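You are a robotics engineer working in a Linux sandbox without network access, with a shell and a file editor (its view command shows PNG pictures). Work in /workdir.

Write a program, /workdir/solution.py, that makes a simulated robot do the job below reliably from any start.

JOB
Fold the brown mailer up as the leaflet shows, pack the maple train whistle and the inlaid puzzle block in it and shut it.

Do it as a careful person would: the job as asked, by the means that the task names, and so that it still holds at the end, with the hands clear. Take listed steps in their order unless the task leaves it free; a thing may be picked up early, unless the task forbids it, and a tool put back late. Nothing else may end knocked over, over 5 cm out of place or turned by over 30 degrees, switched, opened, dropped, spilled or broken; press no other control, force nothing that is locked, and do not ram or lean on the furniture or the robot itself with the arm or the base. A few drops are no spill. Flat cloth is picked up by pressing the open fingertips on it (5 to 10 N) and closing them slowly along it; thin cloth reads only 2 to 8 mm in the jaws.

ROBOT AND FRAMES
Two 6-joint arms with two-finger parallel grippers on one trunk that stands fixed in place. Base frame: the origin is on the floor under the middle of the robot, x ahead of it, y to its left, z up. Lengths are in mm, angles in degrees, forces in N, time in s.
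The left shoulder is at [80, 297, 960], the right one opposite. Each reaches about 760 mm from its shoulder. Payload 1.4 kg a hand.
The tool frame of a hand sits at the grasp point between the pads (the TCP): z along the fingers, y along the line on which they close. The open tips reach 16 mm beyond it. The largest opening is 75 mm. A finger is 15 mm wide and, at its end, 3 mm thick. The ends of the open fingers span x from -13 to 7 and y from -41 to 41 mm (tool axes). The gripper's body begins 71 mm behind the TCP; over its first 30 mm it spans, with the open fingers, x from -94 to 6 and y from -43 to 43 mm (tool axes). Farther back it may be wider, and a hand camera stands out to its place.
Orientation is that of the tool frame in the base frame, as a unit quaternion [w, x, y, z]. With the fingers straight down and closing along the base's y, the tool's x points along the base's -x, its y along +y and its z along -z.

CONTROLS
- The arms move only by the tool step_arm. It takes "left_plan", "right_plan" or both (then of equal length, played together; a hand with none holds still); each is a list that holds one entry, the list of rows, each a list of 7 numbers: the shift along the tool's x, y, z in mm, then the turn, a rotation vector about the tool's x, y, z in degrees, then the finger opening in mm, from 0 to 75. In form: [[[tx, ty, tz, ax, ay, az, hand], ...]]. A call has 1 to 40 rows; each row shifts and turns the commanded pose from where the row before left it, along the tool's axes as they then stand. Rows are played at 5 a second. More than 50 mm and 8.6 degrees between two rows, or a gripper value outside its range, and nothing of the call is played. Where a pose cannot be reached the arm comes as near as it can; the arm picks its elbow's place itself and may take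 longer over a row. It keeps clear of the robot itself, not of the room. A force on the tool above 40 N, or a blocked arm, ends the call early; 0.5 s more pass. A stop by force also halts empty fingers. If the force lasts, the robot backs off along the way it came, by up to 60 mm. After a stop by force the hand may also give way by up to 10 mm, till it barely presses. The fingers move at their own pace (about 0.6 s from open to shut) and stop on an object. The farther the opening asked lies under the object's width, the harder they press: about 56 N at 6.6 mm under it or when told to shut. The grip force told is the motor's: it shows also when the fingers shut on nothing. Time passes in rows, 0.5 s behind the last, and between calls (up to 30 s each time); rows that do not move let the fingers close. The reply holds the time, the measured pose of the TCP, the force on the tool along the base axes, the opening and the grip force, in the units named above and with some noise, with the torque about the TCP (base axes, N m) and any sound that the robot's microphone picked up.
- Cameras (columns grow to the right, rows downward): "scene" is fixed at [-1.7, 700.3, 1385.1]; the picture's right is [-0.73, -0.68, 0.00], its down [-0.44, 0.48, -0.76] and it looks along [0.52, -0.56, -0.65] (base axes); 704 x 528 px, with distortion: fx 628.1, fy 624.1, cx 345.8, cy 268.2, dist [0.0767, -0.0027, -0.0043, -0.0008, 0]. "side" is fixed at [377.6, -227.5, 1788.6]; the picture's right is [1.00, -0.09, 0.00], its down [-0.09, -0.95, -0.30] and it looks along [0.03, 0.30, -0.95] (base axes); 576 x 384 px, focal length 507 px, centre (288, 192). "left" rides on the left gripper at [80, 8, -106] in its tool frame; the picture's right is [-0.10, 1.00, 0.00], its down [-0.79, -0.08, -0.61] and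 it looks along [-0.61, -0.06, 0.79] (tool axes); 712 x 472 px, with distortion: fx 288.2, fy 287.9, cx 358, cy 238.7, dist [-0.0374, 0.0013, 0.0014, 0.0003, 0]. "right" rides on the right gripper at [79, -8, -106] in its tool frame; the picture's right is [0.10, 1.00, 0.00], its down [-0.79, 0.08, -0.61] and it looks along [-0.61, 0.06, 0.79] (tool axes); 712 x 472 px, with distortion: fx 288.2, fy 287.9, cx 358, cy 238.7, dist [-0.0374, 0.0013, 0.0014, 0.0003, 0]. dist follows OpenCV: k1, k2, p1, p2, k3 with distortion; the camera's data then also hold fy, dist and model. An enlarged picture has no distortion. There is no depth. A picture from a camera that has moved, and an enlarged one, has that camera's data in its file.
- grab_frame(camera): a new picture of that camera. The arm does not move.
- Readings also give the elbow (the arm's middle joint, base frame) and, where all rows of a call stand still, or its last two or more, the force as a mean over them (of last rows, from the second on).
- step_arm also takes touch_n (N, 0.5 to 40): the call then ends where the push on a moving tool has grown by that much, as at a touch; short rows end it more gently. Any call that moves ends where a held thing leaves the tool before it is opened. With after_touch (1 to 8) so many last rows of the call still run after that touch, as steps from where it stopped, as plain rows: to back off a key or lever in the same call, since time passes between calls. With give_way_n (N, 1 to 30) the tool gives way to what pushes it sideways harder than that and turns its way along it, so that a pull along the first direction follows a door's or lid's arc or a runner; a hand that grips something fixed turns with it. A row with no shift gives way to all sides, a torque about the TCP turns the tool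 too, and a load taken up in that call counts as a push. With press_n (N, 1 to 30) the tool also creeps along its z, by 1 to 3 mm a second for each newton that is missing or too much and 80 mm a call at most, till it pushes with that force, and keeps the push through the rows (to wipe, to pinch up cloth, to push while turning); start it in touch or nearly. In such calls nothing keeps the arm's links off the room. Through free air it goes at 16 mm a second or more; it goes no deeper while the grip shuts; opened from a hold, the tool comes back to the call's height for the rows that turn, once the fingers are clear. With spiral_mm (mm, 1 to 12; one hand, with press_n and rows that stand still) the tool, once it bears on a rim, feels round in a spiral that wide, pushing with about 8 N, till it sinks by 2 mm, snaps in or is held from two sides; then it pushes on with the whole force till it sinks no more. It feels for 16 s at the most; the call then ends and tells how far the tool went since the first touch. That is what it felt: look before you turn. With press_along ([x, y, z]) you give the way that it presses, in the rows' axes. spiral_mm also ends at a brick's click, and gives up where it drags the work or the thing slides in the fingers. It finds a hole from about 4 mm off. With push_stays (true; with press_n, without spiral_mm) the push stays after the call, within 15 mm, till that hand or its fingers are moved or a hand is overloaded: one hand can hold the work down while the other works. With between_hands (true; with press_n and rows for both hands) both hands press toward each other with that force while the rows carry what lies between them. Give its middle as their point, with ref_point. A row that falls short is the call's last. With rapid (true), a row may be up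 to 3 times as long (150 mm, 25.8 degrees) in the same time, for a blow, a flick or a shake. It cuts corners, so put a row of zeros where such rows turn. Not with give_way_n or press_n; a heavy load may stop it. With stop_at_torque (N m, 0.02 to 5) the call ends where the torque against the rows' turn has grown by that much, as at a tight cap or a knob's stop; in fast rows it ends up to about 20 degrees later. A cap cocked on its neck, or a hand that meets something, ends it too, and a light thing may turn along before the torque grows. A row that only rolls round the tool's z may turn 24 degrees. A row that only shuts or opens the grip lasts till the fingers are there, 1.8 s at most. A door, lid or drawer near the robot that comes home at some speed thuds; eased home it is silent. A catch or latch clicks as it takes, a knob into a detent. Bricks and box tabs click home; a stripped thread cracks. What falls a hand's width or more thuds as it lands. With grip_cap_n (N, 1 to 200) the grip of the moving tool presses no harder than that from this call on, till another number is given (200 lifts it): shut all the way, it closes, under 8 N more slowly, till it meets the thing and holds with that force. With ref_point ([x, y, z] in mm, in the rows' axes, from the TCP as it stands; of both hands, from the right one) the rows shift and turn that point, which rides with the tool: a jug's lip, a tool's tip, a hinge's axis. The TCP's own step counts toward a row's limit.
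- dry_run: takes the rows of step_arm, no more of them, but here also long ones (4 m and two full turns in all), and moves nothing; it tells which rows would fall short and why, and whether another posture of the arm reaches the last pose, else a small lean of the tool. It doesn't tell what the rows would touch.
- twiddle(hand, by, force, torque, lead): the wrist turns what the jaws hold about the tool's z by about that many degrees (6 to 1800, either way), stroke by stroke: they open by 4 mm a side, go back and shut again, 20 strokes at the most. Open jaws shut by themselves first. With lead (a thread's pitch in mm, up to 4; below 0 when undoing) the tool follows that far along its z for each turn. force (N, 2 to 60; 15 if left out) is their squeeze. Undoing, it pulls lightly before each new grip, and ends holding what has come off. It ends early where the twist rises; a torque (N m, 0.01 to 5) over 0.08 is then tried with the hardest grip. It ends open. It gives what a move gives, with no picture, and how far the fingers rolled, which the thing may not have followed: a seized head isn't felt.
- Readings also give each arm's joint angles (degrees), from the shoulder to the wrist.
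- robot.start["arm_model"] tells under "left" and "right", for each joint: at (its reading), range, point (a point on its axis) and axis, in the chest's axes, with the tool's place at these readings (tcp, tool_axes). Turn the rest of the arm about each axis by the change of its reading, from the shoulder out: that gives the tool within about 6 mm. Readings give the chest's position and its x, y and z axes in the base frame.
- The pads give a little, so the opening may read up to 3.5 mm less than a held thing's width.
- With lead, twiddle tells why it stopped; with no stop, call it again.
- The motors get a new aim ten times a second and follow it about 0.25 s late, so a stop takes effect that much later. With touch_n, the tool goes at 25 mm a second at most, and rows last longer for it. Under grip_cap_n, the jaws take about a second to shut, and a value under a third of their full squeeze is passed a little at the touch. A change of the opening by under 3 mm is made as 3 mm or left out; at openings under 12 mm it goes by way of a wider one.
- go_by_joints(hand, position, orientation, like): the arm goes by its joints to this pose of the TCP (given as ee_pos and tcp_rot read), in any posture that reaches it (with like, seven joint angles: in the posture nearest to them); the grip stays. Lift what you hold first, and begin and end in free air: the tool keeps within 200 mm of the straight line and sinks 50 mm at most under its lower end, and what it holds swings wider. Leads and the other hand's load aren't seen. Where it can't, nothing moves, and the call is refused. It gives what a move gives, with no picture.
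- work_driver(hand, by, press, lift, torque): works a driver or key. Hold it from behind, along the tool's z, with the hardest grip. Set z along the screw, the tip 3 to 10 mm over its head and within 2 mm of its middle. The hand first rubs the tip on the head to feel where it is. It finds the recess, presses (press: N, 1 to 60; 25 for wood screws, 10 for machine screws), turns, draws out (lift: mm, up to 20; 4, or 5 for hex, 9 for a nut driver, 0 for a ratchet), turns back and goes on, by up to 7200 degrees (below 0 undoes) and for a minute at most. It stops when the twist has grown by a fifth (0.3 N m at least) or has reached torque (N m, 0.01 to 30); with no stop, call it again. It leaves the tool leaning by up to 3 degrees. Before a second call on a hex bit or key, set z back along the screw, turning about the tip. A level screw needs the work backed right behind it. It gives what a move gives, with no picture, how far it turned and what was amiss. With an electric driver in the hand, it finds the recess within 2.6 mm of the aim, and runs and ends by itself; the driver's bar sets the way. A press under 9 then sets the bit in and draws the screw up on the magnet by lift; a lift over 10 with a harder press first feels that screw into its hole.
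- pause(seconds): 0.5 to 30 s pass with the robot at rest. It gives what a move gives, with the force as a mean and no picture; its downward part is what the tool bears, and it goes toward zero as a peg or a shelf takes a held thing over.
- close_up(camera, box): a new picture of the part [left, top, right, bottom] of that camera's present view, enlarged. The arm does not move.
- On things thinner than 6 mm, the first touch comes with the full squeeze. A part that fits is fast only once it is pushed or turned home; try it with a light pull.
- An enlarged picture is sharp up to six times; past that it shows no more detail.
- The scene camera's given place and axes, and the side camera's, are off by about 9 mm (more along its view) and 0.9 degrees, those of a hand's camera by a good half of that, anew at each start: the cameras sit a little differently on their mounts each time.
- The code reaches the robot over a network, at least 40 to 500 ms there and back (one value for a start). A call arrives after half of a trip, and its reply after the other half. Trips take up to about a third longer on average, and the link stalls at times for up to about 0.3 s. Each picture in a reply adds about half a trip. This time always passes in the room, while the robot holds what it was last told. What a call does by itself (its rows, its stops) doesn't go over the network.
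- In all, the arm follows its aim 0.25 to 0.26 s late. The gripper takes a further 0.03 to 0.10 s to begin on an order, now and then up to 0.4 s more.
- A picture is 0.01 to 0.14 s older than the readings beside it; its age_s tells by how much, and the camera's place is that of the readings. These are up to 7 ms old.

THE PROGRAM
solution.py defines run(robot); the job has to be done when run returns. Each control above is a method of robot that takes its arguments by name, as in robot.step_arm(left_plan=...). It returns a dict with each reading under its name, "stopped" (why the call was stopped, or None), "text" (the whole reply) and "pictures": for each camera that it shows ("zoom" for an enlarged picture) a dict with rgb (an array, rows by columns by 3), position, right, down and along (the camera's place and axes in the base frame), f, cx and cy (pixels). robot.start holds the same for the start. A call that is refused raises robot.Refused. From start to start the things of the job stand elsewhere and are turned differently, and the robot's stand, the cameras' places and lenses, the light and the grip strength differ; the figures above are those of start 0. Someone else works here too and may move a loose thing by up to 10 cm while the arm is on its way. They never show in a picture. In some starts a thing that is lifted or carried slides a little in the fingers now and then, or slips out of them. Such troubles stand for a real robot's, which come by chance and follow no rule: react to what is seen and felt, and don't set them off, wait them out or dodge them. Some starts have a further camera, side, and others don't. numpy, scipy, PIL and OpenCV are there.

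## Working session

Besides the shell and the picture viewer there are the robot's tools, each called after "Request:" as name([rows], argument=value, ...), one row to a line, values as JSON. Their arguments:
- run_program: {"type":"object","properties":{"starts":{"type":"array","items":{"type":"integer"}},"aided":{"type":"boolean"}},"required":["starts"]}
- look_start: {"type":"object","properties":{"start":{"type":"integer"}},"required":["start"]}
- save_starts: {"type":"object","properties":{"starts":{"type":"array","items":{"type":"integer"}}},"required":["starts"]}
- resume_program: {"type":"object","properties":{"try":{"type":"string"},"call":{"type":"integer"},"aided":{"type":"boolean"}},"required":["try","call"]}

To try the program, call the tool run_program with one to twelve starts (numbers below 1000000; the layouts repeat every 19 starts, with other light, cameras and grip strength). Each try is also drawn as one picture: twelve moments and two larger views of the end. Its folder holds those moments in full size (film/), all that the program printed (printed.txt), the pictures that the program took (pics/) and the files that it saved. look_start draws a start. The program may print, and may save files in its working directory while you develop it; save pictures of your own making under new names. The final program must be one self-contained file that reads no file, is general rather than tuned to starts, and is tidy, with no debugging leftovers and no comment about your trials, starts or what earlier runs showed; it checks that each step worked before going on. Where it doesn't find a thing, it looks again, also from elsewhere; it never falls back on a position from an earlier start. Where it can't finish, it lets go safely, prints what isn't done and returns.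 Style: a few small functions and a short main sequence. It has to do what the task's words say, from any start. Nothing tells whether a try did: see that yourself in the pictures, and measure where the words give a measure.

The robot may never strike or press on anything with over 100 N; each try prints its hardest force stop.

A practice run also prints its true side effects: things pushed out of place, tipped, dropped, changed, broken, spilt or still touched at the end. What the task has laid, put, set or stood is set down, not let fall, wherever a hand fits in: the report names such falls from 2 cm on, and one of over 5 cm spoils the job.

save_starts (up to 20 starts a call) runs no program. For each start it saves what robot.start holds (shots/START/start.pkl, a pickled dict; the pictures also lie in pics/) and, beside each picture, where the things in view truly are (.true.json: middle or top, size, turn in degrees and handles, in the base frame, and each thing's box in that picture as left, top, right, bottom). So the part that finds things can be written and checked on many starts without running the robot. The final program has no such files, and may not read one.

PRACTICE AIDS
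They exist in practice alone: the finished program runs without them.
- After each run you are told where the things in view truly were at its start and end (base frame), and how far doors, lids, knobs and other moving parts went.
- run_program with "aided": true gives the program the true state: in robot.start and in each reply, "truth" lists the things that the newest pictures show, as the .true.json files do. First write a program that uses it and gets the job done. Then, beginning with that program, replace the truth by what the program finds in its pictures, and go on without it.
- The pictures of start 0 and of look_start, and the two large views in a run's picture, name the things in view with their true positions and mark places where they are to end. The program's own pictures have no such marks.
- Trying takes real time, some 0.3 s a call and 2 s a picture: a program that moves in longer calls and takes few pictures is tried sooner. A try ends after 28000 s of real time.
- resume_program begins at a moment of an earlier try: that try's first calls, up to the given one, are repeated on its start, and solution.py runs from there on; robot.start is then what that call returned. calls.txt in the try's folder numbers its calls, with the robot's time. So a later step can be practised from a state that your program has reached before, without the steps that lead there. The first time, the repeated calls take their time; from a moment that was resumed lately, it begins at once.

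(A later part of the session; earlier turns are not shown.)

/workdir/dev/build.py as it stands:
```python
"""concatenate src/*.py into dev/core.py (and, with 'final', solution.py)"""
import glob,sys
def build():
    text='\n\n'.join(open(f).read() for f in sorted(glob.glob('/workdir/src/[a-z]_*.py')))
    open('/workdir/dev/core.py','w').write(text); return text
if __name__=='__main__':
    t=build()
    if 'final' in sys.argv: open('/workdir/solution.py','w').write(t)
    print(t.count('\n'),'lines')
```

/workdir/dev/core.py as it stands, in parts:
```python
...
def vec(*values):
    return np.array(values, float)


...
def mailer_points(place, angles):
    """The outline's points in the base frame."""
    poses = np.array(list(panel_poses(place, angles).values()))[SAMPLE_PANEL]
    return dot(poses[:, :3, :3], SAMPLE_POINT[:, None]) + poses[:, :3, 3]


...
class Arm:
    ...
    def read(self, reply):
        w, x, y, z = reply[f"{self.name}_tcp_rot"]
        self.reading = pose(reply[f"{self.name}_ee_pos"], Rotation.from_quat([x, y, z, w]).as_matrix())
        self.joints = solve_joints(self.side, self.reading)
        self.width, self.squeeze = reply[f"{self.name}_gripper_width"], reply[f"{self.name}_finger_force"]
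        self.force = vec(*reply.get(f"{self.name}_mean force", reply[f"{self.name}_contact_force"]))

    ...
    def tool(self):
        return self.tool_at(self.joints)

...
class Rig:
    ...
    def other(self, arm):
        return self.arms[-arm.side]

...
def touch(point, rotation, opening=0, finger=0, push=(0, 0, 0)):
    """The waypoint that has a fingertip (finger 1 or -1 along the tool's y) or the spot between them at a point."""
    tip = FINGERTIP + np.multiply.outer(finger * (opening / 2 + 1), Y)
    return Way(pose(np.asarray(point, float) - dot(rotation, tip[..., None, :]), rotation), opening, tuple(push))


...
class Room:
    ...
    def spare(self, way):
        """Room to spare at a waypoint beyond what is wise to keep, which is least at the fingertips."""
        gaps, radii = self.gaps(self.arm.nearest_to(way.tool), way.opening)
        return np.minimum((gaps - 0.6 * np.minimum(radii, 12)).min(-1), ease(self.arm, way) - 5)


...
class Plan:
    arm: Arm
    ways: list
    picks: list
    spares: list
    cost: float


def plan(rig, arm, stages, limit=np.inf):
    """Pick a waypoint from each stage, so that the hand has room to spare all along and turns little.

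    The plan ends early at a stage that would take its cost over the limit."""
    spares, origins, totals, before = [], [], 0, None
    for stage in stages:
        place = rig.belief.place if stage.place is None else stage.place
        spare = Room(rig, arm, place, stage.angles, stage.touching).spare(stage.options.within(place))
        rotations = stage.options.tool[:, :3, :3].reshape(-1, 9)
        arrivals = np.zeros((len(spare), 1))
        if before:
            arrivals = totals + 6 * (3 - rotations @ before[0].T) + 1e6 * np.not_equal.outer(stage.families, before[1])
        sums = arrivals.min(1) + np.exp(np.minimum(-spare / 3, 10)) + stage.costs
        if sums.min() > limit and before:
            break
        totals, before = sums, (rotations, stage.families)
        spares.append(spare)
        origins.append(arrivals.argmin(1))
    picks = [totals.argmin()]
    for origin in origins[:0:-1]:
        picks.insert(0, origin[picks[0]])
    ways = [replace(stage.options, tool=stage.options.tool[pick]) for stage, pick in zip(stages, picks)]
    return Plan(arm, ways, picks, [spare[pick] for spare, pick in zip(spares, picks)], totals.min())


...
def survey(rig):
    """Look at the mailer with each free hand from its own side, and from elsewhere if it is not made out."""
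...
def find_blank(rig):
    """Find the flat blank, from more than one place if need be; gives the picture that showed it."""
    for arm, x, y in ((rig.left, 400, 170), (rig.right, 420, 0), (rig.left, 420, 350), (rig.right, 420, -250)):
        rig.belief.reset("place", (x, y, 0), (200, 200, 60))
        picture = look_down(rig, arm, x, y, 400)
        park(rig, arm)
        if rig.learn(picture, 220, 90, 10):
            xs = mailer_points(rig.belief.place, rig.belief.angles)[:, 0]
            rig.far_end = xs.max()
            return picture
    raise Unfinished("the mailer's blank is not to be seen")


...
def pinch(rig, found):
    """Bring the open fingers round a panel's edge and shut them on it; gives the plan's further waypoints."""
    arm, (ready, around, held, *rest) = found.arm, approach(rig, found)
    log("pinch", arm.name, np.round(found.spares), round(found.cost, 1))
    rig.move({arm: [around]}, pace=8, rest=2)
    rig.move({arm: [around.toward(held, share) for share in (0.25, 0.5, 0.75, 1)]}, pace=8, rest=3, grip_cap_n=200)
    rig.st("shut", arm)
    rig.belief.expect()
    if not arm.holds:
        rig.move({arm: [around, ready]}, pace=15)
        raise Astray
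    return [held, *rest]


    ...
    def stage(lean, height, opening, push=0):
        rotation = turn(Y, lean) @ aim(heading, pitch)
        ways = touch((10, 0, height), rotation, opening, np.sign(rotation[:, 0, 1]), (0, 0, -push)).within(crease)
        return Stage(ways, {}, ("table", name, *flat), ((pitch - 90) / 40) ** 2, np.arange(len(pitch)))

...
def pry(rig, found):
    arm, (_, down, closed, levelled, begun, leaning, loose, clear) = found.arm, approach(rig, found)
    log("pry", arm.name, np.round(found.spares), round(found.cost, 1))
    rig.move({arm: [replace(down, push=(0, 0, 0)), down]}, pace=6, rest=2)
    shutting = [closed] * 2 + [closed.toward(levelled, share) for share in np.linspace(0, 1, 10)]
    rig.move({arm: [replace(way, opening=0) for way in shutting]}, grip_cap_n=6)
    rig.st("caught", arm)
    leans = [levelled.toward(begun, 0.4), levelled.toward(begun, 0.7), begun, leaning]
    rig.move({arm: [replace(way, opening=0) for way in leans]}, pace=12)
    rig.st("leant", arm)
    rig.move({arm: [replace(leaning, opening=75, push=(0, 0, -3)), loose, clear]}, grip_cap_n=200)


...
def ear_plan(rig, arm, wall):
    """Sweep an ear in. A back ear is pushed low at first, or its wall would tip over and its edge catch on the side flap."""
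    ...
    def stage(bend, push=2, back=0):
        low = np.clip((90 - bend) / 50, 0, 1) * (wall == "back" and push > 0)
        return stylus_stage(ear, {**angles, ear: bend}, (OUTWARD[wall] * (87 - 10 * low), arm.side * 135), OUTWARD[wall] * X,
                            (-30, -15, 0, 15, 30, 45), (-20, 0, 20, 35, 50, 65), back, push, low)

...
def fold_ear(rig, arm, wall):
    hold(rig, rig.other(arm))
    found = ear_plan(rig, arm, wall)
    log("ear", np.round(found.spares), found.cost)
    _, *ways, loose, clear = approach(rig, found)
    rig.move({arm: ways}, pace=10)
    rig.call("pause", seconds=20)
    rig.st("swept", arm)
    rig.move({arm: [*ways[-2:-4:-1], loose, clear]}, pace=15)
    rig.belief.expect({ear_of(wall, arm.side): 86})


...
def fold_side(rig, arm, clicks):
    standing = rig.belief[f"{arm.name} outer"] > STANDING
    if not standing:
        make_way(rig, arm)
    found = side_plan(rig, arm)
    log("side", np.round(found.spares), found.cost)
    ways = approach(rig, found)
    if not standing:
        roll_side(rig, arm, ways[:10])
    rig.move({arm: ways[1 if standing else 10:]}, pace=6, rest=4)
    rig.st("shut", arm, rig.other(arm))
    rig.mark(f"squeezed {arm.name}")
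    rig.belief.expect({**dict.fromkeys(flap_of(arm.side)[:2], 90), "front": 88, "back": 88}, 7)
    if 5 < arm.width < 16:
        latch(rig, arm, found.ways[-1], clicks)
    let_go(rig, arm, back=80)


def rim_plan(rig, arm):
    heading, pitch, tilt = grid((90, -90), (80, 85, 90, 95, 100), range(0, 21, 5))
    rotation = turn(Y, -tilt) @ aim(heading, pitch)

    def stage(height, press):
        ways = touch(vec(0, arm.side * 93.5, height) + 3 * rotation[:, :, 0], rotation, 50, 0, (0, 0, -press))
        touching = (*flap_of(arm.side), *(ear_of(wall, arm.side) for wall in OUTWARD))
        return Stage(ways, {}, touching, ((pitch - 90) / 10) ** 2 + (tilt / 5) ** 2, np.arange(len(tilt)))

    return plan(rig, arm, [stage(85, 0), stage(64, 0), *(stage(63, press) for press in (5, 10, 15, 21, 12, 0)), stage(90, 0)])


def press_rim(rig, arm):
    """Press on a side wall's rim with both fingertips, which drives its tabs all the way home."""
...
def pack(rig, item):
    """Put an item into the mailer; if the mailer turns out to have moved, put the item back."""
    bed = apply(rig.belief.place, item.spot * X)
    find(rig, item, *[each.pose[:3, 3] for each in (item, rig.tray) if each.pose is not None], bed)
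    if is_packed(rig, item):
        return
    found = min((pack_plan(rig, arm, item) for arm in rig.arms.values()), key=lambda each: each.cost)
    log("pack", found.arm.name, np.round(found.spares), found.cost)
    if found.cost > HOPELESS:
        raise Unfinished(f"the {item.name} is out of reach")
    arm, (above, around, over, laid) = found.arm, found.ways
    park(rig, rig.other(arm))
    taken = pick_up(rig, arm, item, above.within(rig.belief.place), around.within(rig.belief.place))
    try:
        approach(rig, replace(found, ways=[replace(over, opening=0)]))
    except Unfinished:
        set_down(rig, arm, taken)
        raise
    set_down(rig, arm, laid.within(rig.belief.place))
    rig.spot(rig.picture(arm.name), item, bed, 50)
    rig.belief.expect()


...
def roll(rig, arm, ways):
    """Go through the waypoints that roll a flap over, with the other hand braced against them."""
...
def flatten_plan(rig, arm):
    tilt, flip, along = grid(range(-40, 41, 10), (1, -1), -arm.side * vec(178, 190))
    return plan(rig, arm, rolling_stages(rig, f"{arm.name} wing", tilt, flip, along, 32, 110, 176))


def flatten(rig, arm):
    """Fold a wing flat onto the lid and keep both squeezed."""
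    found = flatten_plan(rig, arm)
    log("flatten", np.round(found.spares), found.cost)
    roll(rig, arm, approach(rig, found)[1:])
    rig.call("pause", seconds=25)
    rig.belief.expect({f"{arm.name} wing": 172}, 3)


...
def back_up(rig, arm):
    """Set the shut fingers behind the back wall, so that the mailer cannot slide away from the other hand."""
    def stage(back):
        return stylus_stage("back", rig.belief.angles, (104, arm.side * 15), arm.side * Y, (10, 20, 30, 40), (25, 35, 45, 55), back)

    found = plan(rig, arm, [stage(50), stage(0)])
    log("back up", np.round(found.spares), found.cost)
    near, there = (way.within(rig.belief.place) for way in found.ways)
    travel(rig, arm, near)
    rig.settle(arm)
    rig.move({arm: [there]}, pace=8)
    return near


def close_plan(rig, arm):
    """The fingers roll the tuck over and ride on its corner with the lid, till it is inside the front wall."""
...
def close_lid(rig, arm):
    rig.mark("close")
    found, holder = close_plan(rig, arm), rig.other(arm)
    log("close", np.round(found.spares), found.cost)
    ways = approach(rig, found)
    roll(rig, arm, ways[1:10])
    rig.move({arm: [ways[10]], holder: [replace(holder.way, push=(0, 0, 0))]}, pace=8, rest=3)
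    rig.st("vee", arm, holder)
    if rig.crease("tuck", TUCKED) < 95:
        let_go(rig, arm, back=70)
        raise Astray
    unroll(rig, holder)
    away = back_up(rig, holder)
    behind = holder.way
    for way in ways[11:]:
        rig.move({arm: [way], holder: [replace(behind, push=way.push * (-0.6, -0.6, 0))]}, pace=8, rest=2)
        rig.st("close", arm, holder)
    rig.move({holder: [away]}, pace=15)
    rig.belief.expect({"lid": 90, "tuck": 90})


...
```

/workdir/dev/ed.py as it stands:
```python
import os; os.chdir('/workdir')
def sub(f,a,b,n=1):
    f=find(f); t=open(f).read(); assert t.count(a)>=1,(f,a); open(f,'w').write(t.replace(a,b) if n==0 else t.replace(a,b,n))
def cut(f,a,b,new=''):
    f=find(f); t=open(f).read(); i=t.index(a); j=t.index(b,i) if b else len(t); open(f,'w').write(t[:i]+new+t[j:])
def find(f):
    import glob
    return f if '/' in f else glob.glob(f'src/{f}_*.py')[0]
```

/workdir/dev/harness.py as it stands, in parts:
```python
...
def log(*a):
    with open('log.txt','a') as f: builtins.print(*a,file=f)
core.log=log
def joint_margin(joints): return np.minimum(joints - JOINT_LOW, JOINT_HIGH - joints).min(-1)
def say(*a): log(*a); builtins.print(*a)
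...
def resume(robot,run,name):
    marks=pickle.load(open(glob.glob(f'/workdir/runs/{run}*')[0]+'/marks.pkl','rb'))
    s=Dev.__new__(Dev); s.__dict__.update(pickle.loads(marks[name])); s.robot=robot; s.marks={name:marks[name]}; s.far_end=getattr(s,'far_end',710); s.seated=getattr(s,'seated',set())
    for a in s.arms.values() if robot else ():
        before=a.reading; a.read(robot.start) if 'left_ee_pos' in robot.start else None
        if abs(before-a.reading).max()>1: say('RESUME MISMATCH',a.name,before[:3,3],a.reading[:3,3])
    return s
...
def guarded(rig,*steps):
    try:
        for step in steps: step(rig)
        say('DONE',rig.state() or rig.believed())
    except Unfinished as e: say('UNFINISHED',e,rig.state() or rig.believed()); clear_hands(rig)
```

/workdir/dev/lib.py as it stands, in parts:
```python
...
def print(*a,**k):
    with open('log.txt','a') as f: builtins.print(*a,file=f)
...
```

```bash
cd /workdir; cat runs/077*/log.txt | grep -v -E 'lean |rim [lr]' | cut -c1-170
```

```text
[253] glance 94/133 [ 0.4 -0.9  0.2] 
pinch right [27. 23. 17. 17. 17. 17. 17. 17.] 3.0
[258] shut r[  79.2 -110.7  126.4] F[-1 -1  1] w2/55 F=87 B=79 lid=3 Lb=-3 Rf=94 Rb=-13 | [410. 193.   1.] z741 t0
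[259] bend r[ 55.3 -87.7 131.9] F[-2 -3  1] w2/55 l[-61.5  53.8  33.2] F[-2  0  4] w2/55 F=87 B=78 lid=5 Lb=-3 Rf=94 Rb=-13 RW=92 | [410. 193.   1.] z741 t0
[263] away r[  20.8 -131.6  162.1] F[ 0 -2 -2] w32/0 F=87 B=78 Lb=-3 Rf=94 Rb=-13 RW=54 | [411. 193.   1.] z741 t0
[268] t=1005 seen 0.81 F=87 B=76 Lf=-4 Lb=-6 Rf=94 Rb=-14 RW=53 | [409. 196.   1.] 
--- fold_ear right back
ear [21. 16.  6.  8. 12. 20. 12.  7.  7.  8. 13. 39.] 12.241424167561023
[270] glance 151/204 [ 0.1 -2.2  0.3] 
[275] swept r[ 44.5 -59.3  37.6] F[-2 -3  1] w0/41 F=87 B=69 Lb=-3 Rf=94 Rb=156 RW=54 | [410. 192.   0.] z741 t0
[281] t=1074 seen 0.80 F=86 B=71 Lf=-4 Lb=-5 Rf=94 Rb=94 RW=52 | [407. 196.  -0.] 
--- fold_ear left front
--- take_hold right
[283] away l[-65.4  88.3  83.4] F[ 1 -1 -1] w33/0 F=82 B=69 Lb=-3 Rf=94 Rb=94 RW=54 | [410. 192.   0.] z741 t0
[291] t=1116 seen 0.75 F=85 B=69 Lb=-5 Rf=94 Rb=94 RW=52 | [407. 194.   0.] 
--- take_hold right
[293] glance 187/261 [ 1.7 -1.7 -0.8] 
pinch right [16. 12. 11.] 0.3
[297] shut r[-60.5 -30.2  35.6] F[-2 -2  1] w2/55 F=85 B=70 Lb=-3 Rf=94 Rb=94 RW=54 | [408. 195.   1.] z743 t1
[302] t=1150 seen 0.79 F=88 B=70 Lb=-4 Rf=94 Rb=93 RW=52 | [404. 196.   0.] 
ear [15. 12. 17. 24. 25. 24. 22. 24. 19.  8. 16. 14.] 2.647866100512684
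[304] glance 218/226 [ 0.  -0.5 -0.1] 
[308] swept l[-43.   60.2  32.7] F[ 2  1 -1] w0/37 F=87 B=70 Lf=156 Rf=93 Rb=94 RW=53 | [407. 194.   1.] z741 t0
[314] t=1210 seen 0.71 F=88 B=69 Lf=94 Lb=-4 Rf=94 Rb=93 RW=52 | [404. 196.   0.] 
--- fold_ear left back
ear [12.  5.  2. 11. 21. 23. 27. 19. 10.  7. 35. 45.] 13.213098763403918
[316] glance 246/334 [ 1.6 -0.  -0.4] 
[322] swept l[57.3 62.9 43.1] F[-2  0  1] w0/42 F=87 B=64 Lf=94 Lb=151 Rf=93 Rb=94 RW=53 | [407. 194.   1.] z741 t0
[328] t=1273 seen 0.71 F=88 B=66 Lf=94 Lb=91 Rf=94 Rb=92 RW=52 | [406. 195.   0.] 
MARK ears 328 t=1273 F=87 B=66 Lf=94 Lb=91 Rf=93 Rb=94 RW=53 | [407. 194.   1.] z741 t0 09:00
--- fold_side left 2
[330] glance 213/241 [ 0.1 -0.8 -0.1] 
pinch left [46.  8.  8.  1.  8.] 2.4
[334] shut l[45.2 95.4 36.5] F[-2  0  0] w2/56 F=87 B=66 Lf=94 Lb=91 Rf=93 Rb=94 RW=53 | [408. 193.   0.] z742 t0
[335] beyond l[31.3 94.5 28.2] F[1 0 2] w2/55 Lf=94 Lb=90 Rf=93 Rb=94 RW=53 | [408. 193.   0.] z743 t1
[338] away l[-6.  94.4 75.4] F[ 2  0 -1] w32/0 F=87 B=85 Lf=94 Lb=90 Rf=93 Rb=94 RW=53 | [408. 193.   0.] z741 t0
side [10. 17. 23. 25. 31. 30. 17. 12. 15. 13. 11. 13. 13. 12. 13.] 2.1405987655538414
[340] glance 252/336 [ 1.2 -1.  -0.6] 
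[345] under l[ -2.  207.4   8.4] F[ 2  2 -1] w0/41 F=86 B=84 Lf=94 Lb=90 RO=6 Rf=93 Rb=94 RW=53 | [406. 189.   1.] z760 t9
[347] over l[-0.8 76.3 60.1] F[2 1 3] w57/1 F=88 B=84 LO=90 LT=65 LI=13 Lf=94 Lb=91 Rf=93 Rb=94 RW=53 | [410. 186.   0.] z741 t0
[348] shut l[-1.5 90.6 11.9] F[ 2 -2 -4] w8/46 r[-61.7 -36.4  32. ] F[-1 -2  5] w2/55 LO=90 LT=71 LI=110 Lf=90 Lb=90 Rf=93 Rb=94 RW=53 | [410. 188.   0.] z742 t0
MARK squeezed left 348 t=1326 LO=90 LT=71 LI=110 Lf=90 Lb=90 Rf=93 Rb=94 RW=53 | [410. 188.   0.] z742 t0 09:01
[352] regrip l[-0.4 94.2 26.2] F[ 1 -2  0] w8/55 LO=90 LT=70 LI=111 Lf=90 Lb=90 Rf=93 Rb=94 RW=53 | [409. 191.   0.] z742 t0
[354] away r[-61.2 -75.9  72.2] F[ 1  1 -1] w33/0 LO=90 LT=70 LI=110 Lf=90 Lb=90 Rf=93 Rb=94 RW=53 | [409. 192.   0.] z742 t0
   >> 361 heard: click, click
[364] away l[-34.   95.9  97.8] F[ 2  0 -1] w39/0 LO=90 LT=76 LI=103 Lf=90 Lb=90 Rf=93 Rb=93 RW=53 | [407. 193.   0.] z741 t0
[372] t=1397 seen 0.66 F=89 B=86 LO=89 LI=90 Lf=94 Lb=90 Rf=92 Rb=94 RW=52 | [406. 195.  -1.] 
MARK side left 372 t=1397 LO=90 LT=76 LI=103 Lf=90 Lb=90 Rf=93 Rb=93 RW=53 | [407. 193.   0.] z741 t0 09:01
--- fold_side right 4
--- take_hold left
[374] glance 214/340 [ 1.  -0.8 -0.6] 
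pinch left [ 8. 13. 12.] 0.6
[378] shut l[-61.8  44.6  34.4] F[2 1 0] w3/55 LO=90 LT=76 LI=103 Lf=90 Lb=90 Rf=93 Rb=93 RW=53 | [405. 193.   0.] z742 t0
[383] t=1432 seen 0.64 F=87 B=86 Rf=93 Rb=94 RW=52 | [403. 195.  -0.] 
[389] t=1454 seen 0.58 F=86 B=87 Rf=93 Rb=94 RW=52 | [369. 182.  20.] 
--- bend right right wing -25
[391] glance 116/218 [ 0.2 -0.6 -0.6] 
pinch right [50. 23. 17. 17. 17. 17. 15.] 1.2
[395] shut r[  43.5 -101.8  127.7] F[-2 -1  1] w2/55 LO=90 LT=76 LI=103 Lf=90 Lb=90 Rf=93 Rb=93 RW=52 | [371. 180.  21.] z742 t1
[396] bend r[  65.7 -110.8  130.1] F[-8 -1  0] w2/54 l[-60.5  44.1  34.2] F[1 1 3] w3/55 LO=90 LT=76 LI=103 Lf=90 Lb=90 Rf=93 Rb=93 | [371. 180.  21.] z742 t1
[400] away r[  33.6 -153.3  158.7] F[ 3  2 -1] w32/0 LO=90 LT=76 LI=103 Lf=90 Lb=90 Rf=93 Rb=93 RW=26 | [372. 181.  21.] z742 t1
[405] t=1529 seen 0.58 F=86 B=86 Rf=93 Rb=94 RW=25 | [369. 182.  21.] 
--- bend right right wing -25
[407] glance 174/255 [ 0.9  0.3 -0.1] 
pinch right [28. 22. 17. 16. 16. 13.] 0.4
[412] shut r[  52.8 -108.7  131.5] F[-3 -1  1] w2/55 LO=90 LT=76 LI=103 Lf=90 Lb=90 Rf=93 Rb=93 RW=24 | [371. 181.  21.] z742 t1
[413] bend r[  65.2 -111.2  133.9] F[-8  0  0] w2/55 l[-60.1  45.4  34.4] F[0 0 3] w3/54 LO=90 LT=76 LI=103 Lf=90 Lb=90 Rf=93 Rb=93 | [371. 181.  21.] z743 t1
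[417] away r[  44.5 -163.4  150.9] F[ 3  1 -1] w32/0 LO=90 LT=76 LI=103 Lf=90 Lb=90 Rf=93 Rb=93 RW=16 | [371. 181.  21.] z742 t1
[422] t=1607 seen 0.58 F=86 B=85 Rf=93 Rb=94 RW=16 | [369. 182.  21.] 
--- bend right right wing -25
[424] glance 130/164 [-1.  -0.8 -0.9] 
pinch right [12. 18. 16. 11.  5.  2.] 1.0
[427] shut r[  58.5 -106.7  132.7] F[-2 -1  1] w2/55 LO=90 LT=76 LI=103 Lf=90 Lb=90 Rf=93 Rb=93 RW=15 | [372. 182.  21.] z742 t0
[428] bend r[  80.  -107.8  154.4] F[-7  1  3] w2/55 l[-60.9  45.3  34.3] F[0 0 1] w3/55 LO=90 LT=76 LI=103 Lf=90 Lb=90 Rf=93 Rb=93 RW=-5 | [372. 182.  21.] z742 t0
[432] away r[  54.4 -167.5  139.8] F[-3  2  0] w32/0 LO=90 LT=76 LI=103 Lf=90 Lb=90 Rf=93 Rb=93 RW=9 | [374. 185.  22.] z743 t2
[438] t=1684 seen 0.58 F=86 B=85 Rf=93 Rb=94 RW=9 | [371. 184.  22.] 
side [20.  8.  9. 32. 41. 27. 15. 12. 13. 16. 10. 11. 12.  8. 10.] 2.64463103031425
[440] glance 324/362 [ 2.9 -0.5  0.6] 
[445] under r[   9.2 -209.5   17.2] F[1 1 0] w0/39 LO=90 LT=76 LI=103 Lf=90 Lb=90 Rf=93 Rb=93 RW=9 | [369. 180.  20.] z758 t9
[447] over r[  0.9 -81.9  65. ] F[ 1 -1  3] w57/0 LO=90 LT=76 LI=103 Lf=90 Lb=90 RO=90 RT=61 RI=13 Rf=93 Rb=93 RW=9 | [370. 180.  20.] z742 t0
[448] shut r[ -0.3 -96.5  23.1] F[2 2 0] w8/55 l[-62.   43.3  34.1] F[-1  1  7] w3/55 LO=90 LT=76 LI=103 Lf=90 Lb=90 RO=90 RT=73 RI=107 Rf=90 Rb=90 RW=9 | [370. 181.  21.
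MARK squeezed right 448 t=1712 LO=90 LT=76 LI=103 Lf=90 Lb=90 RO=90 RT=73 RI=107 Rf=90 Rb=90 RW=9 | [370. 181.  21.] z742 t0 09:07
[451] regrip r[ -4.8 -96.6  26.1] F[0 0 0] w8/55 LO=90 LT=76 LI=103 Lf=90 Lb=90 RO=90 RT=76 RI=104 Rf=90 Rb=90 RW=9 | [371. 181.  21.] z742 t0
[453] away l[-63.7  78.5  82.3] F[-1  0 -1] w33/0 LO=90 LT=76 LI=103 Lf=90 Lb=90 RO=90 RT=76 RI=104 Rf=90 Rb=90 RW=9 | [370. 181.  21.] z742 t0
   >> 457 heard: click, click
[460] away r[-45.5 -89.4  97.2] F[2 2 0] w39/0 LO=90 LT=77 LI=103 Lf=90 Lb=90 RO=90 RT=79 RI=100 Rf=90 Rb=90 RW=9 | [367. 180.  23.] z741 t0
[468] t=1774 seen 0.63 F=90 B=87 RO=89 RI=80 Rf=93 Rb=94 RW=9 | [367. 181.  22.] ?RI=80/90
MARK side right 468 t=1774 LO=90 LT=77 LI=103 Lf=90 Lb=90 RO=90 RT=79 RI=100 Rf=90 Rb=90 RW=9 | [367. 180.  23.] z741 t0 09:08
--- drag [380.  65. -30.]
[471] glance 101/158 [-1.9 -0.2 -0.1] !! off [ 4.2  0.5 -0.1] 
pinch right [ 7. 11.  9.  9.  9.  9. 13.  9. 18.  9. 24.  9. 12.  7.  1.] 1.4
[476] shut r[ 54.5 -67.4  96.9] F[-1  0  0] w2/55 LO=90 LT=77 LI=103 Lf=90 Lb=90 RO=90 RT=79 RI=100 Rf=90 Rb=90 RW=3 | [364. 179.  23.] z742 t0
[477] dragged r[ 56.3 -69.   98.3] F[ 1  1 -1] w2/55 LO=90 LT=77 LI=103 Lf=90 Lb=90 RO=90 RT=79 RI=100 Rf=90 Rb=90 RW=4 | [380.  66. -29.] z742 t0
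[479] away r[  55.4 -150.1  123. ] F[ 1  2 -2] w32/0 LO=90 LT=77 LI=103 Lf=90 Lb=90 RO=90 RT=79 RI=100 Rf=90 Rb=90 RW=9 | [380.  66. -29.] z741 t0
[487] t=1842 seen 0.66 RW=8 | [379.  65. -29.] 
MARK turned 487 t=1842 LO=90 LT=77 LI=102 Lf=90 Lb=90 RO=90 RT=79 RI=100 Rf=90 Rb=90 RW=9 | [380.  66. -29.] z741 t0 09:08
[489] glance 79/207 [ 3.   0.  -0.4] 
[508] t=1902 seen 0.64 RW=8 | [380.  65. -29.] 
[510] glance 146/245 [1.  1.1 0.4] 
   >> 520 the right forearm leant on something, up to 7 N
[529] t=1968 seen 0.65 RW=9 | [385.  78. -28.] 
[532] glance 131/249 [0.7 0.2 0. ] 
   >> 541 the right forearm leant on something, up to 16 N
   >> 541 stopped in row 4 (right hand): the arm was blocked (forearm on something outside); the commanded pose is now the measured one
resync right [-0.1 -0.5  0.7 -0.5 -0.2  0. ]
[553] t=2038 seen 0.66 RW=9 | [393.  78. -34.] 
[555] glance 152/255 [ 1.   0.8 -0.1] 
   >> 563 the right forearm leant on something, up to 18 N
   >> 563 stopped in row 4 (right hand): the arm was blocked (forearm on something outside); the commanded pose is now the measured one
resync right [-0.3 -0.2  0.3 -0.1 -0.3 -0.3]
[574] t=2106 seen 0.67 RW=9 | [400.  92. -31.] 
[576] glance 154/254 [ 0.1  0.3 -0.1] 
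   >> 583 the right forearm leant on something, up to 9 N
   >> 584 the right forearm leant on something, up to 7 N
[592] t=2169 seen 0.67 RW=9 | [406.  97. -32.] 
UNFINISHED the right side wall is not pressed home RO=90 RT=95 RI=85 Rf=90 Rb=90 RW=9 | [408.  98. -31.] z742 t0
```

```bash
cd /workdir; sed -n '/^\[508\]/,/^\[532\]/p' runs/077*/log.txt | cut -c1-170; grep -E '^(509|51[0-9]|52[01]) ' runs/077*/trace.txt | cut -c1-230; grep 'rim r' runs/071_start1931/log.txt | cut -c1-150; ls runs/077*/film
```

```text
[508] t=1902 seen 0.64 RW=8 | [380.  65. -29.] 
--- press_rim right
[510] glance 146/245 [1.  1.1 0.4] 
[515] rim r[  0.2 -96.4  68.7] F[ 0 -1  2] w50/0 RO=90 RT=79 RI=100 Rf=90 Rb=90 RW=9 | [380.  66. -29.] z741 t0
[516] rim r[ -0.7 -96.6  67.5] F[ 0 -1  6] w50/0 RO=90 RT=79 RI=100 Rf=90 Rb=90 RW=9 | [380.  66. -29.] z741 t0
[517] rim r[ -1.5 -96.8  66.6] F[ 1  0 11] w50/0 RO=90 RT=79 RI=100 Rf=90 Rb=90 RW=9 | [380.  66. -29.] z741 t0
[518] rim r[ -1.8 -96.7  64.9] F[ 1  1 15] w50/0 RO=90 RT=83 RI=96 Rf=90 Rb=90 RW=9 | [380.  66. -29.] z742 t0
[519] rim r[  -3.5 -101.3   62.3] F[ 2  0 20] w50/0 RW=9 | [380.  65. -29.] z749 t5
   >> 520 the right forearm leant on something, up to 7 N
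[520] rim r[  -4.2 -127.2   50.7] F[ 1 -3  4] w50/0 RO=90 RT=95 RI=85 Rf=90 Rb=90 RW=9 | [370.  50. -29.] z813 t47
[529] t=1968 seen 0.65 RW=9 | [385.  78. -28.] 
--- press_rim right
[532] glance 131/249 [0.7 0.2 0. ] 
509 ['approach', 'travel'] r goal [ 52.3  37.7  85.4  49.2  95.7 -11.8] cmd [-0.2 -0.  -0.2 -0.1  0.2 -0.3] got [-0.4  0.1 -0.1 -0.1  0.  -0.6] real [ 0. -0. -0. -0.  0.  0.] F [-2. -3. -0.] T [-0.01, 0.02, -0.02] w50
511 ['press_rim', 'approach'] r goal [ 52.4  37.5  85.7  49.1  95.6 -11.8] cmd [-0.1 -0.4  0.1 -0.1  0.1 -0.2] got [-0.4  0.2 -0.5 -0.1  0.2 -0.5] real [ 0.  -0.  -0.  -0.  -0.  -0.1] F [-0.  0.  0.] T [0.02, 0.01, -0.01] w50
512 ['settle', 'settle'] r goal [ 52.4  37.5  85.7  49.1  95.6 -11.8] cmd [ 0.2 -0.5  0.5 -0.1 -0.   0.2] got [-0.2  0.3  0.  -0.4  0.2 -0.5] real [ 0.  -0.1  0.2 -0.2 -0.1 -0. ] F [2. 2. 0.] T [-0.04, 0.07, -0.02] w50
513 ['settle', 'settle'] r goal [ 52.4  37.5  85.7  49.1  95.6 -11.8] cmd [ 0.3 -0.8  0.5  0.2 -0.2  0.6] got [-0.2  0.1  0.4 -0.8 -0.1 -0.2] real [ 0.   0.  -0.2  0.2  0.   0. ] F [ 2.  1. -0.] T [0.01, 0.0, 0.01] w50
514 ['settle', 'settle'] r goal [ 52.4  37.5  85.7  49.1  95.6 -11.8] cmd [ 0.4 -0.9  0.1  0.8 -0.2  0.8] got [-0.1  0.2  0.3 -0.5  0.  -0. ] real [ 0.  -0.1  0.  -0.  -0.1  0. ] F [ 2.  2. -0.] T [-0.01, -0.01, 0.03] w50
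515 ['insist', 'press_rim'] r goal [ 52.4  39.3  87.9  45.2  95.6 -11.8] cmd [ 0.4 -0.5  0.2  0.8 -0.2  0.8] got [-0.1 -0.6 -0.2  0.6 -0.2 -0.1] real [ 0.  -0.1  0.1 -0.1  0.   0.1] F [-1. -1.  2.] T [0.02, 0.05, -0.02] w50
516 ['insist', 'press_rim'] r goal [ 52.4  39.3  88.   45.   95.6 -11.8] cmd [ 0.4  0.8  1.   0.5 -0.8  0.9] got [-0.1 -0.6 -0.2  0.6 -0.3  0.1] real [-0.  -0.1 -0.  -0.   0.1 -0.1] F [ 0. -1.  6.] T [0.04, 0.14, 0.0] w50
517 ['insist', 'press_rim'] r goal [ 52.4  39.3  88.   45.   95.6 -11.8] cmd [ 0.4  2.2  1.8  0.2 -1.5  1.1] got [ 0.  -0.6  0.1  0.4 -0.4  0.2] real [ 0.   0.2 -0.2  0.2 -0.  -0. ] F [ 1. -1. 11.] T [0.04, 0.28, 0.04] w50
518 ['insist', 'press_rim'] r goal [ 52.4  39.3  88.   45.   95.6 -11.8] cmd [ 0.4  3.6  2.5 -0.1 -2.1  1.2] got [-0.1 -0.4  0.   0.2 -0.8  0.1] real [ 0.1  0.  -0.   0.1  0.1  0.1] F [ 1.  0. 15.] T [0.03, 0.34, -0.02] w50
519 ['insist', 'press_rim'] r goal [ 52.4  39.3  88.   45.   95.6 -11.8] cmd [ 0.4  5.3  3.5 -0.5 -2.9  1.4] got [-0.1  0.1  0.1  1.  -1.   0.2] real [-0.   0.  -0.1  0.1 -0.   0. ] F [ 2. -1. 20.] T [0.14, 0.53, -0.01] w50
520 ['insist', 'press_rim'] r goal [ 52.4  39.3  88.   45.   95.6 -11.8] cmd [ 0.4  2.8  2.1  0.1 -1.7  1.1] got [-0.4  2.2  1.1  4.1 -0.4  0.1] real [-0.   0.  -0.1  0.1 -0.  -0. ] F [-1. -3.  4.] T [-0.05, 0.05, 0.06] w50
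521 ['insist', 'press_rim'] r goal [ 52.4  37.2  85.1  50.   95.6 -11.8] cmd [ 0.4 -1.7 -0.2  1.1 -0.2  0.8] got [-0.1 -0.5  0.6 -0.  -0.3  0.3] real [ 0.   0.1 -0.1  0.1  0.   0. ] F [ 2.  1. -1.] T [-0.03, -0.02, -0.02] w50
--- press_rim right
[461] rim r[ -0.2 -97.4  67.5] F[ 0 -1  4] w50/0 RO=90 RT=80 RI=99 Rf=90 Rb=90 | [374.  74. -29.] z741 t0
[462] rim r[ -0.5 -97.4  67. ] F[ 0 -2  9] w50/0 RO=90 RT=80 RI=99 Rf=90 Rb=90 | [374.  74. -29.] z741 t0
[463] rim r[ -0.8 -97.5  66.4] F[ 0 -1 13] w50/0 RO=90 RT=81 RI=98 Rf=90 Rb=90 | [374.  74. -29.] z741 t0
[464] rim r[ -1.8 -96.7  64.7] F[ 1 -1 17] w50/0  | [374.  74. -29.] z741 t0
[465] rim r[ -2.8 -97.5  63.7] F[ 2  0 23] w50/0  | [374.  74. -29.] z741 t0
[466] rim r[ -2.2 -97.4  64.6] F[ 1  1 15] w50/0  | [374.  74. -29.] z741 t0
[467] rim r[ -1.2 -97.2  66.2] F[0 0 4] w50/0  | [374.  74. -29.] z741 t0
[468] rim r[  0.2 -97.4  84.8] F[ 0  0 -1] w50/0  | [374.  74. -29.] z741 t0
00_927s.png
01_977s.png
02_1074s.png
03_1150s.png
04_1273s.png
05_1397s.png
06_1530s.png
07_1684s.png
08_1774s.png
09_1902s.png
10_2106s.png
11_2170s.png
```

```bash
cd /workdir/dev; python3 - <<'EOF'
from ed import *
sub('h','''def rim_plan(rig, arm):
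''','''def rim_plan(rig, arm):
    """The push leans inward, or it would tip the mailer over its edge."""
''')
sub('h','''touch(vec(0, arm.side * 93.5, height) + 3 * rotation[:, :, 0], rotation, 50, 0, (0, 0, -press))''','''touch(vec(0, arm.side * 92, height) + 3 * rotation[:, :, 0], rotation, 50, 0, -press * vec(0, 0.18 * arm.side, 1))''')
EOF
python3 build.py
cat > ../solution.py <<'EOF'
import sys; sys.path.insert(0,'/workdir/dev')
from plan import *
def go(rig):
    for arm in rig.arms.values(): press_rim(rig,arm); survey(rig)
def run(robot):
    guarded(resume(robot,'077_start1924','turned'),go)
EOF
```

```text
2011 lines
```

Request:
resume_program(try="077_start1924", call=487, aided=true)

```text
start 1924: the program ran to its end; ended at 1968 s after 42 calls; force stops 0; side effects: none; picture: runs/078_start1924/film.png
truly, at the start (base frame, mm): brown mailer middle [389.0, 175.0, 741.0], turned -127.0 degrees; maple train whistle middle [487.0, -255.0, 752.0], turned -12.0 degrees; brown mailer inside top [392.0, 173.0, 743.0], turned -127.0 degrees; inlaid puzzle block middle [510.0, -171.0, 752.0], turned -19.0 degrees; brown mailer right outer wall middle [312.0, 73.0, 741.0], turned to -0.0 degrees (shut 90.0, open 0.0); brown mailer right front ear middle [246.0, 131.0, 741.0], turned to -0.0 degrees (shut 90.0, open 0.0); brown mailer right wall top middle [292.0, 47.0, 741.0], turned to 0.0 degrees (shut 90.0, open 0.0); brown mailer front wall middle [319.0, 228.0, 741.0], turned to 0.0 degrees (shut 90.0, open 0.0); brown mailer right inner wall middle [272.0, 21.0, 741.0], turned to 0.0 degrees (shut 90.0, open 0.0); brown mailer right back ear middle [385.0, 26.0, 741.0], turned to 0.0 degrees (shut 90.0, open 0.0); brown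 mailer back wall middle [460.0, 122.0, 741.0], turned to -0.0 degrees (shut 90.0, open 0.0); brown mailer right lid wing middle [464.0, -18.0, 741.0], turned to 0.0 degrees (shut 90.0, open 0.0); brown mailer left front ear middle [392.0, 324.0, 741.0], turned to -0.0 degrees (shut 90.0, open 0.0); brown mailer left outer wall middle [466.0, 277.0, 741.0], turned to -0.0 degrees (shut 90.0, open 0.0); brown mailer lid middle [529.0, 69.0, 741.0], turned to -0.0 degrees (shut 90.0, open 0.0); brown mailer left back ear middle [532.0, 219.0, 741.0], turned to 0.0 degrees (shut 90.0, open 0.0)
truly, at the end (base frame, mm): brown mailer middle [380.0, 66.0, 741.0], turned -119.0 degrees; maple train whistle middle [487.0, -255.0, 752.0], turned -12.0 degrees; brown mailer inside top [384.0, 64.0, 743.0], turned -119.0 degrees; inlaid puzzle block middle [510.0, -171.0, 752.0], turned -19.0 degrees; brown mailer left front ear middle [397.0, 165.0, 770.0], turned to 89.5 degrees (shut 90.0, open 0.0); brown mailer left wall top middle [426.0, 150.0, 801.0], turned to 89.0 degrees (shut 90.0, open 0.0); brown mailer right lid wing middle [377.0, -56.0, 859.0], turned to 9.1 degrees (shut 90.0, open 0.0); brown mailer left outer wall middle [427.0, 152.0, 771.0], turned to 89.5 degrees (shut 90.0, open 0.0); brown mailer left inner wall middle [424.0, 146.0, 772.0], turned to 90.3 degrees (shut 90.0, open 0.0); order tray middle [499.0, -212.0, 746.0], turned -15.0 degrees; brown mailer left lid wing middle [484.0, 133.0, 859.0], turned to 0.1 degrees (shut 90.0, open 0.0); brown mailer front wall middle [328.0, 94.0, 771.0], turned to 89.4 degrees (shut 90.0, open 0.0)
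truly, parts that move: brown mailer right outer wall turns from 90 (shut) to 0 (open) degrees: -0 at the start, -0 to 90.5 on the way, 89.5 at the end; brown mailer right front ear turns from 90 (shut) to 0 (open) degrees: -0 at the start, -0 to 93.6 on the way, 89.5 at the end; brown mailer right wall top turns from 90 (shut) to 0 (open) degrees: 0 at the start, 0 to 90.8 on the way, 90.6 at the end; brown mailer front wall turns from 90 (shut) to 0 (open) degrees: 0 at the start, 0 to 89.4 on the way, 89.4 at the end; brown mailer right inner wall turns from 90 (shut) to 0 (open) degrees: 0 at the start, 0 to 107 on the way, 88.8 at the end; brown mailer right back ear turns from 90 (shut) to 0 (open) degrees: 0 at the start, -12.7 to 156.3 on the way, 89.5 at the end; brown mailer back wall turns from 90 (shut) to 0 (open) degrees: -0 at the start, -0 to 91.2 on the way, 89.7 at the end; brown mailer right lid wing turns from 90 (shut) to 0 (open) degrees: 0 at the start, -5.2 to 91.8 on the way, 9.1 at the end
DONE RW=9 | [380.  66. -29.] z741 t0
```

```bash
cd /workdir; cat runs/078*/log.txt | cut -c1-170;  sed -n '/^\[489\]/,/^\[508\]/p' runs/077*/log.txt | cut -c1-170
```

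```text
[489] glance 82/206 [ 3.   0.1 -0.4] 
[493] rim l[ 0.9 88.8 67. ] F[0 0 1] w50/0 LO=90 LT=77 LI=102 Lf=90 Lb=90 RO=90 RT=79 RI=100 Rf=90 Rb=90 RW=9 | [380.  66. -29.] z741 t0
[494] rim l[-1.9 87.3 62.9] F[-1  1  5] w50/0 LO=90 LT=77 LI=102 Lf=90 Lb=90 RO=90 RT=79 RI=100 Rf=90 Rb=90 RW=9 | [380.  66. -29.] z741 t0
[495] rim l[-2.  87.  62.3] F[ 0  2 11] w50/0 LO=90 LT=77 LI=102 Lf=90 Lb=90 RO=90 RT=79 RI=100 Rf=90 Rb=90 RW=9 | [380.  66. -29.] z741 t0
[496] rim l[-2.7 86.1 60.4] F[-2  3 14] w50/0 RO=90 RT=79 RI=100 Rf=90 Rb=90 RW=9 | [380.  66. -29.] z741 t0
[497] rim l[-3.3 85.5 59. ] F[ 1  3 20] w50/0 RO=90 RT=79 RI=100 Rf=90 Rb=90 RW=9 | [380.  66. -29.] z741 t0
[498] rim l[-2.5 86.2 60.6] F[-1  2 12] w50/0 RO=90 RT=79 RI=100 Rf=90 Rb=90 RW=9 | [380.  66. -29.] z741 t0
[499] rim l[-1.8 87.6 62.4] F[0 1 3] w50/0 RO=90 RT=79 RI=100 Rf=90 Rb=90 RW=9 | [380.  66. -29.] z741 t0
[500] rim l[-1.2 87.7 89.2] F[ 0  0 -2] w50/0 RO=90 RT=79 RI=100 Rf=90 Rb=90 RW=9 | [380.  66. -29.] z741 t0
[508] t=1901 seen 0.66 RW=8 | [380.  65. -29.] 
[510] glance 157/250 [1.3 1.4 0.2] 
[514] rim r[  0.5 -94.3  66.3] F[0 0 1] w50/0 RO=90 RT=79 RI=100 Rf=90 Rb=90 RW=9 | [380.  66. -29.] z741 t0
[515] rim r[ -0.6 -94.   65. ] F[ 0 -1  7] w50/0 RO=90 RT=79 RI=100 Rf=90 Rb=90 RW=9 | [380.  66. -29.] z741 t0
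[516] rim r[ -1.1 -93.3  64.1] F[ 1  0 11] w50/0 RO=90 RT=79 RI=100 Rf=90 Rb=90 RW=9 | [380.  66. -29.] z741 t0
[517] rim r[ -1.4 -93.2  62.3] F[ 0 -1 14] w50/0 RW=9 | [380.  66. -29.] z741 t0
[518] rim r[ -2.  -92.6  60.5] F[ 0 -3 19] w50/0 RW=9 | [380.  66. -29.] z741 t0
[519] rim r[ -1.3 -92.6  62.3] F[ 0  1 14] w50/0 RW=9 | [380.  66. -29.] z741 t0
[520] rim r[  0.  -94.1  65. ] F[0 1 2] w50/0 RW=9 | [380.  66. -29.] z741 t0
[521] rim r[ -0.2 -97.5  88.3] F[ 0  1 -1] w50/0 RW=9 | [380.  66. -29.] z741 t0
[529] t=1968 seen 0.66 RW=8 | [380.  65. -29.] 
DONE RW=9 | [380.  66. -29.] z741 t0
[489] glance 79/207 [ 3.   0.  -0.4] 
[493] rim l[ 1.3 90.6 66.5] F[0 0 1] w50/0 LO=90 LT=77 LI=102 Lf=90 Lb=90 RO=90 RT=79 RI=100 Rf=90 Rb=90 RW=9 | [380.  66. -29.] z741 t0
[494] rim l[-0.3 91.2 63. ] F[0 0 6] w50/0 LO=90 LT=77 LI=102 Lf=90 Lb=90 RO=90 RT=79 RI=100 Rf=90 Rb=90 RW=9 | [380.  66. -29.] z741 t0
[495] rim l[-0.8 90.6 62.2] F[ 0  1 10] w50/0 LO=90 LT=77 LI=102 Lf=90 Lb=90 RO=90 RT=79 RI=100 Rf=90 Rb=90 RW=9 | [380.  66. -29.] z741 t0
[496] rim l[-1.1 89.9 60.5] F[ 2  1 14] w50/0 LO=90 LT=84 LI=96 Lf=90 Lb=90 RO=90 RT=79 RI=100 Rf=90 Rb=90 RW=9 | [380.  66. -29.] z741 t0
[497] rim l[-1.8 90.7 58.9] F[ 2  0 20] w50/0 RO=90 RT=79 RI=100 Rf=90 Rb=90 RW=9 | [380.  66. -29.] z741 t0
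[498] rim l[-1.2 89.7 60.3] F[ 0  1 12] w50/0 RO=90 RT=79 RI=100 Rf=90 Rb=90 RW=9 | [380.  66. -29.] z741 t0
[499] rim l[-0.1 89.9 62.4] F[2 1 2] w50/1 RO=90 RT=79 RI=100 Rf=90 Rb=90 RW=9 | [380.  66. -29.] z741 t0
[500] rim l[-0.5 89.7 89.7] F[ 0  1 -1] w50/0 RO=90 RT=79 RI=100 Rf=90 Rb=90 RW=9 | [380.  66. -29.] z741 t0
[508] t=1902 seen 0.64 RW=8 | [380.  65. -29.] 
```

```bash
cd /workdir/dev; cp -r ../src ../src_ctx14; python3 - <<'EOF'
from ed import *
sub('f','''    ways: list
    picks: list
    spares: list
    cost: float''','''    ways: list
    cost: float''')
sub('f','''    spares, origins, totals, before = [], [], 0, None''','''    origins, totals, before = [], 0, None''')
sub('f','''        spares.append(spare)
''','')
sub('f','''    ways = [replace(stage.options, tool=stage.options.tool[pick]) for stage, pick in zip(stages, picks)]
    return Plan(arm, ways, picks, [spare[pick] for spare, pick in zip(spares, picks)], totals.min())''','''    ways = [replace(stage.options, tool=stage.options.tool[pick]) for stage, pick in zip(stages, picks)]
    return Plan(arm, ways, totals.min())''')
sub('f','''    log("pinch", arm.name, np.round(found.spares), round(found.cost, 1))
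''','')
sub('f','''            xs = mailer_points(rig.belief.place, rig.belief.angles)[:, 0]
            rig.far_end = xs.max()
''','''            rig.far_end = mailer_points(rig.belief.place, rig.belief.angles)[:, 0].max()
''')
sub('g','''    log("pry", arm.name, np.round(found.spares), round(found.cost, 1))
''','')
sub('h','''    found = ear_plan(rig, arm, wall)
    log("ear", np.round(found.spares), found.cost)
    _, *ways, loose, clear = approach(rig, found)''','''    _, *ways, loose, clear = approach(rig, ear_plan(rig, arm, wall))''')
sub('h','''    log("side", np.round(found.spares), found.cost)
''','')
sub('i','''    log("pack", found.arm.name, np.round(found.spares), found.cost)
''','')
sub('j','''    found = flatten_plan(rig, arm)
    log("flatten", np.round(found.spares), found.cost)
    roll(rig, arm, approach(rig, found)[1:])''','''    roll(rig, arm, approach(rig, flatten_plan(rig, arm))[1:])''')
sub('j','''    log("back up", np.round(found.spares), found.cost)
''','''    log("back up", found.cost)
''')
sub('j','''    found, holder = close_plan(rig, arm), rig.other(arm)
    log("close", np.round(found.spares), found.cost)
    ways = approach(rig, found)
''','''    ways, holder = approach(rig, close_plan(rig, arm)), rig.other(arm)
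''')
sub('dev/harness.py','''def joint_margin(''','''if not hasattr(core,'plain_approach'): core.plain_approach=core.approach
def approach(rig,found):
    log('plan',*[fr.name for fr in traceback.extract_stack()[-3:-1]],found.arm.name,len(found.ways),f'cost {found.cost:.1f}')
    return core.plain_approach(rig,found)
core.approach=approach
def joint_margin(''')
open('build.py','w').write('''"""concatenate src/*.py into dev/core.py (and, with 'final', without the hooks into solution.py)"""
import glob,sys,re
def build():
    text='\\n\\n'.join(open(f).read() for f in sorted(glob.glob('/workdir/src/[a-z]_*.py')))
    open('/workdir/dev/core.py','w').write(text); return text
def stripped(text):
    return re.sub(r'(?m)^ *(rig\\.st\\(|log\\(|rig\\.mark\\(|self\\.(last|fit|score) =).*\\n','',text)
if __name__=='__main__':
    t=build(); open('/workdir/dev/final.py','w').write(stripped(t))
    if 'final' in sys.argv: open('/workdir/solution.py','w').write(stripped(t))
    print(t.count('\\n'),'lines',stripped(t).count('\\n'),'final')
''')
EOF
python3 build.py; python3 -c "import final"; awk 'length>120' final.py | wc -l; awk 'length>120 {print FNR": "$0}' final.py; grep -n -E 'log|\.st\(|mark' final.py
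```

```text
1997 lines
0Traceback (most recent call last):
  File "<string>", line 1, in <module>
    import final
ModuleNotFoundError: No module named 'final'
awk: fatal: cannot open file `final.py' for reading: No such file or directory
awk: fatal: cannot open file `final.py' for reading: No such file or directory
grep: final.py: No such file or directory
```

```bash
cd /workdir; cat dev/ed.py; ls src; ls *.py
```

```text
import os; os.chdir('/workdir')
def sub(f,a,b,n=1):
    f=find(f); t=open(f).read(); assert t.count(a)>=1,(f,a); open(f,'w').write(t.replace(a,b) if n==0 else t.replace(a,b,n))
def cut(f,a,b,new=''):
    f=find(f); t=open(f).read(); i=t.index(a); j=t.index(b,i) if b else len(t); open(f,'w').write(t[:i]+new+t[j:])
def find(f):
    import glob
    return f if '/' in f else glob.glob(f'src/{f}_*.py')[0]
a_geometry.py
b_arm.py
c_mailer.py
d_vision.py
e_rig.py
f_moves.py
g_walls.py
h_sides.py
i_pack.py
j_lid.py
m_main.py
build.py
solution.py
```

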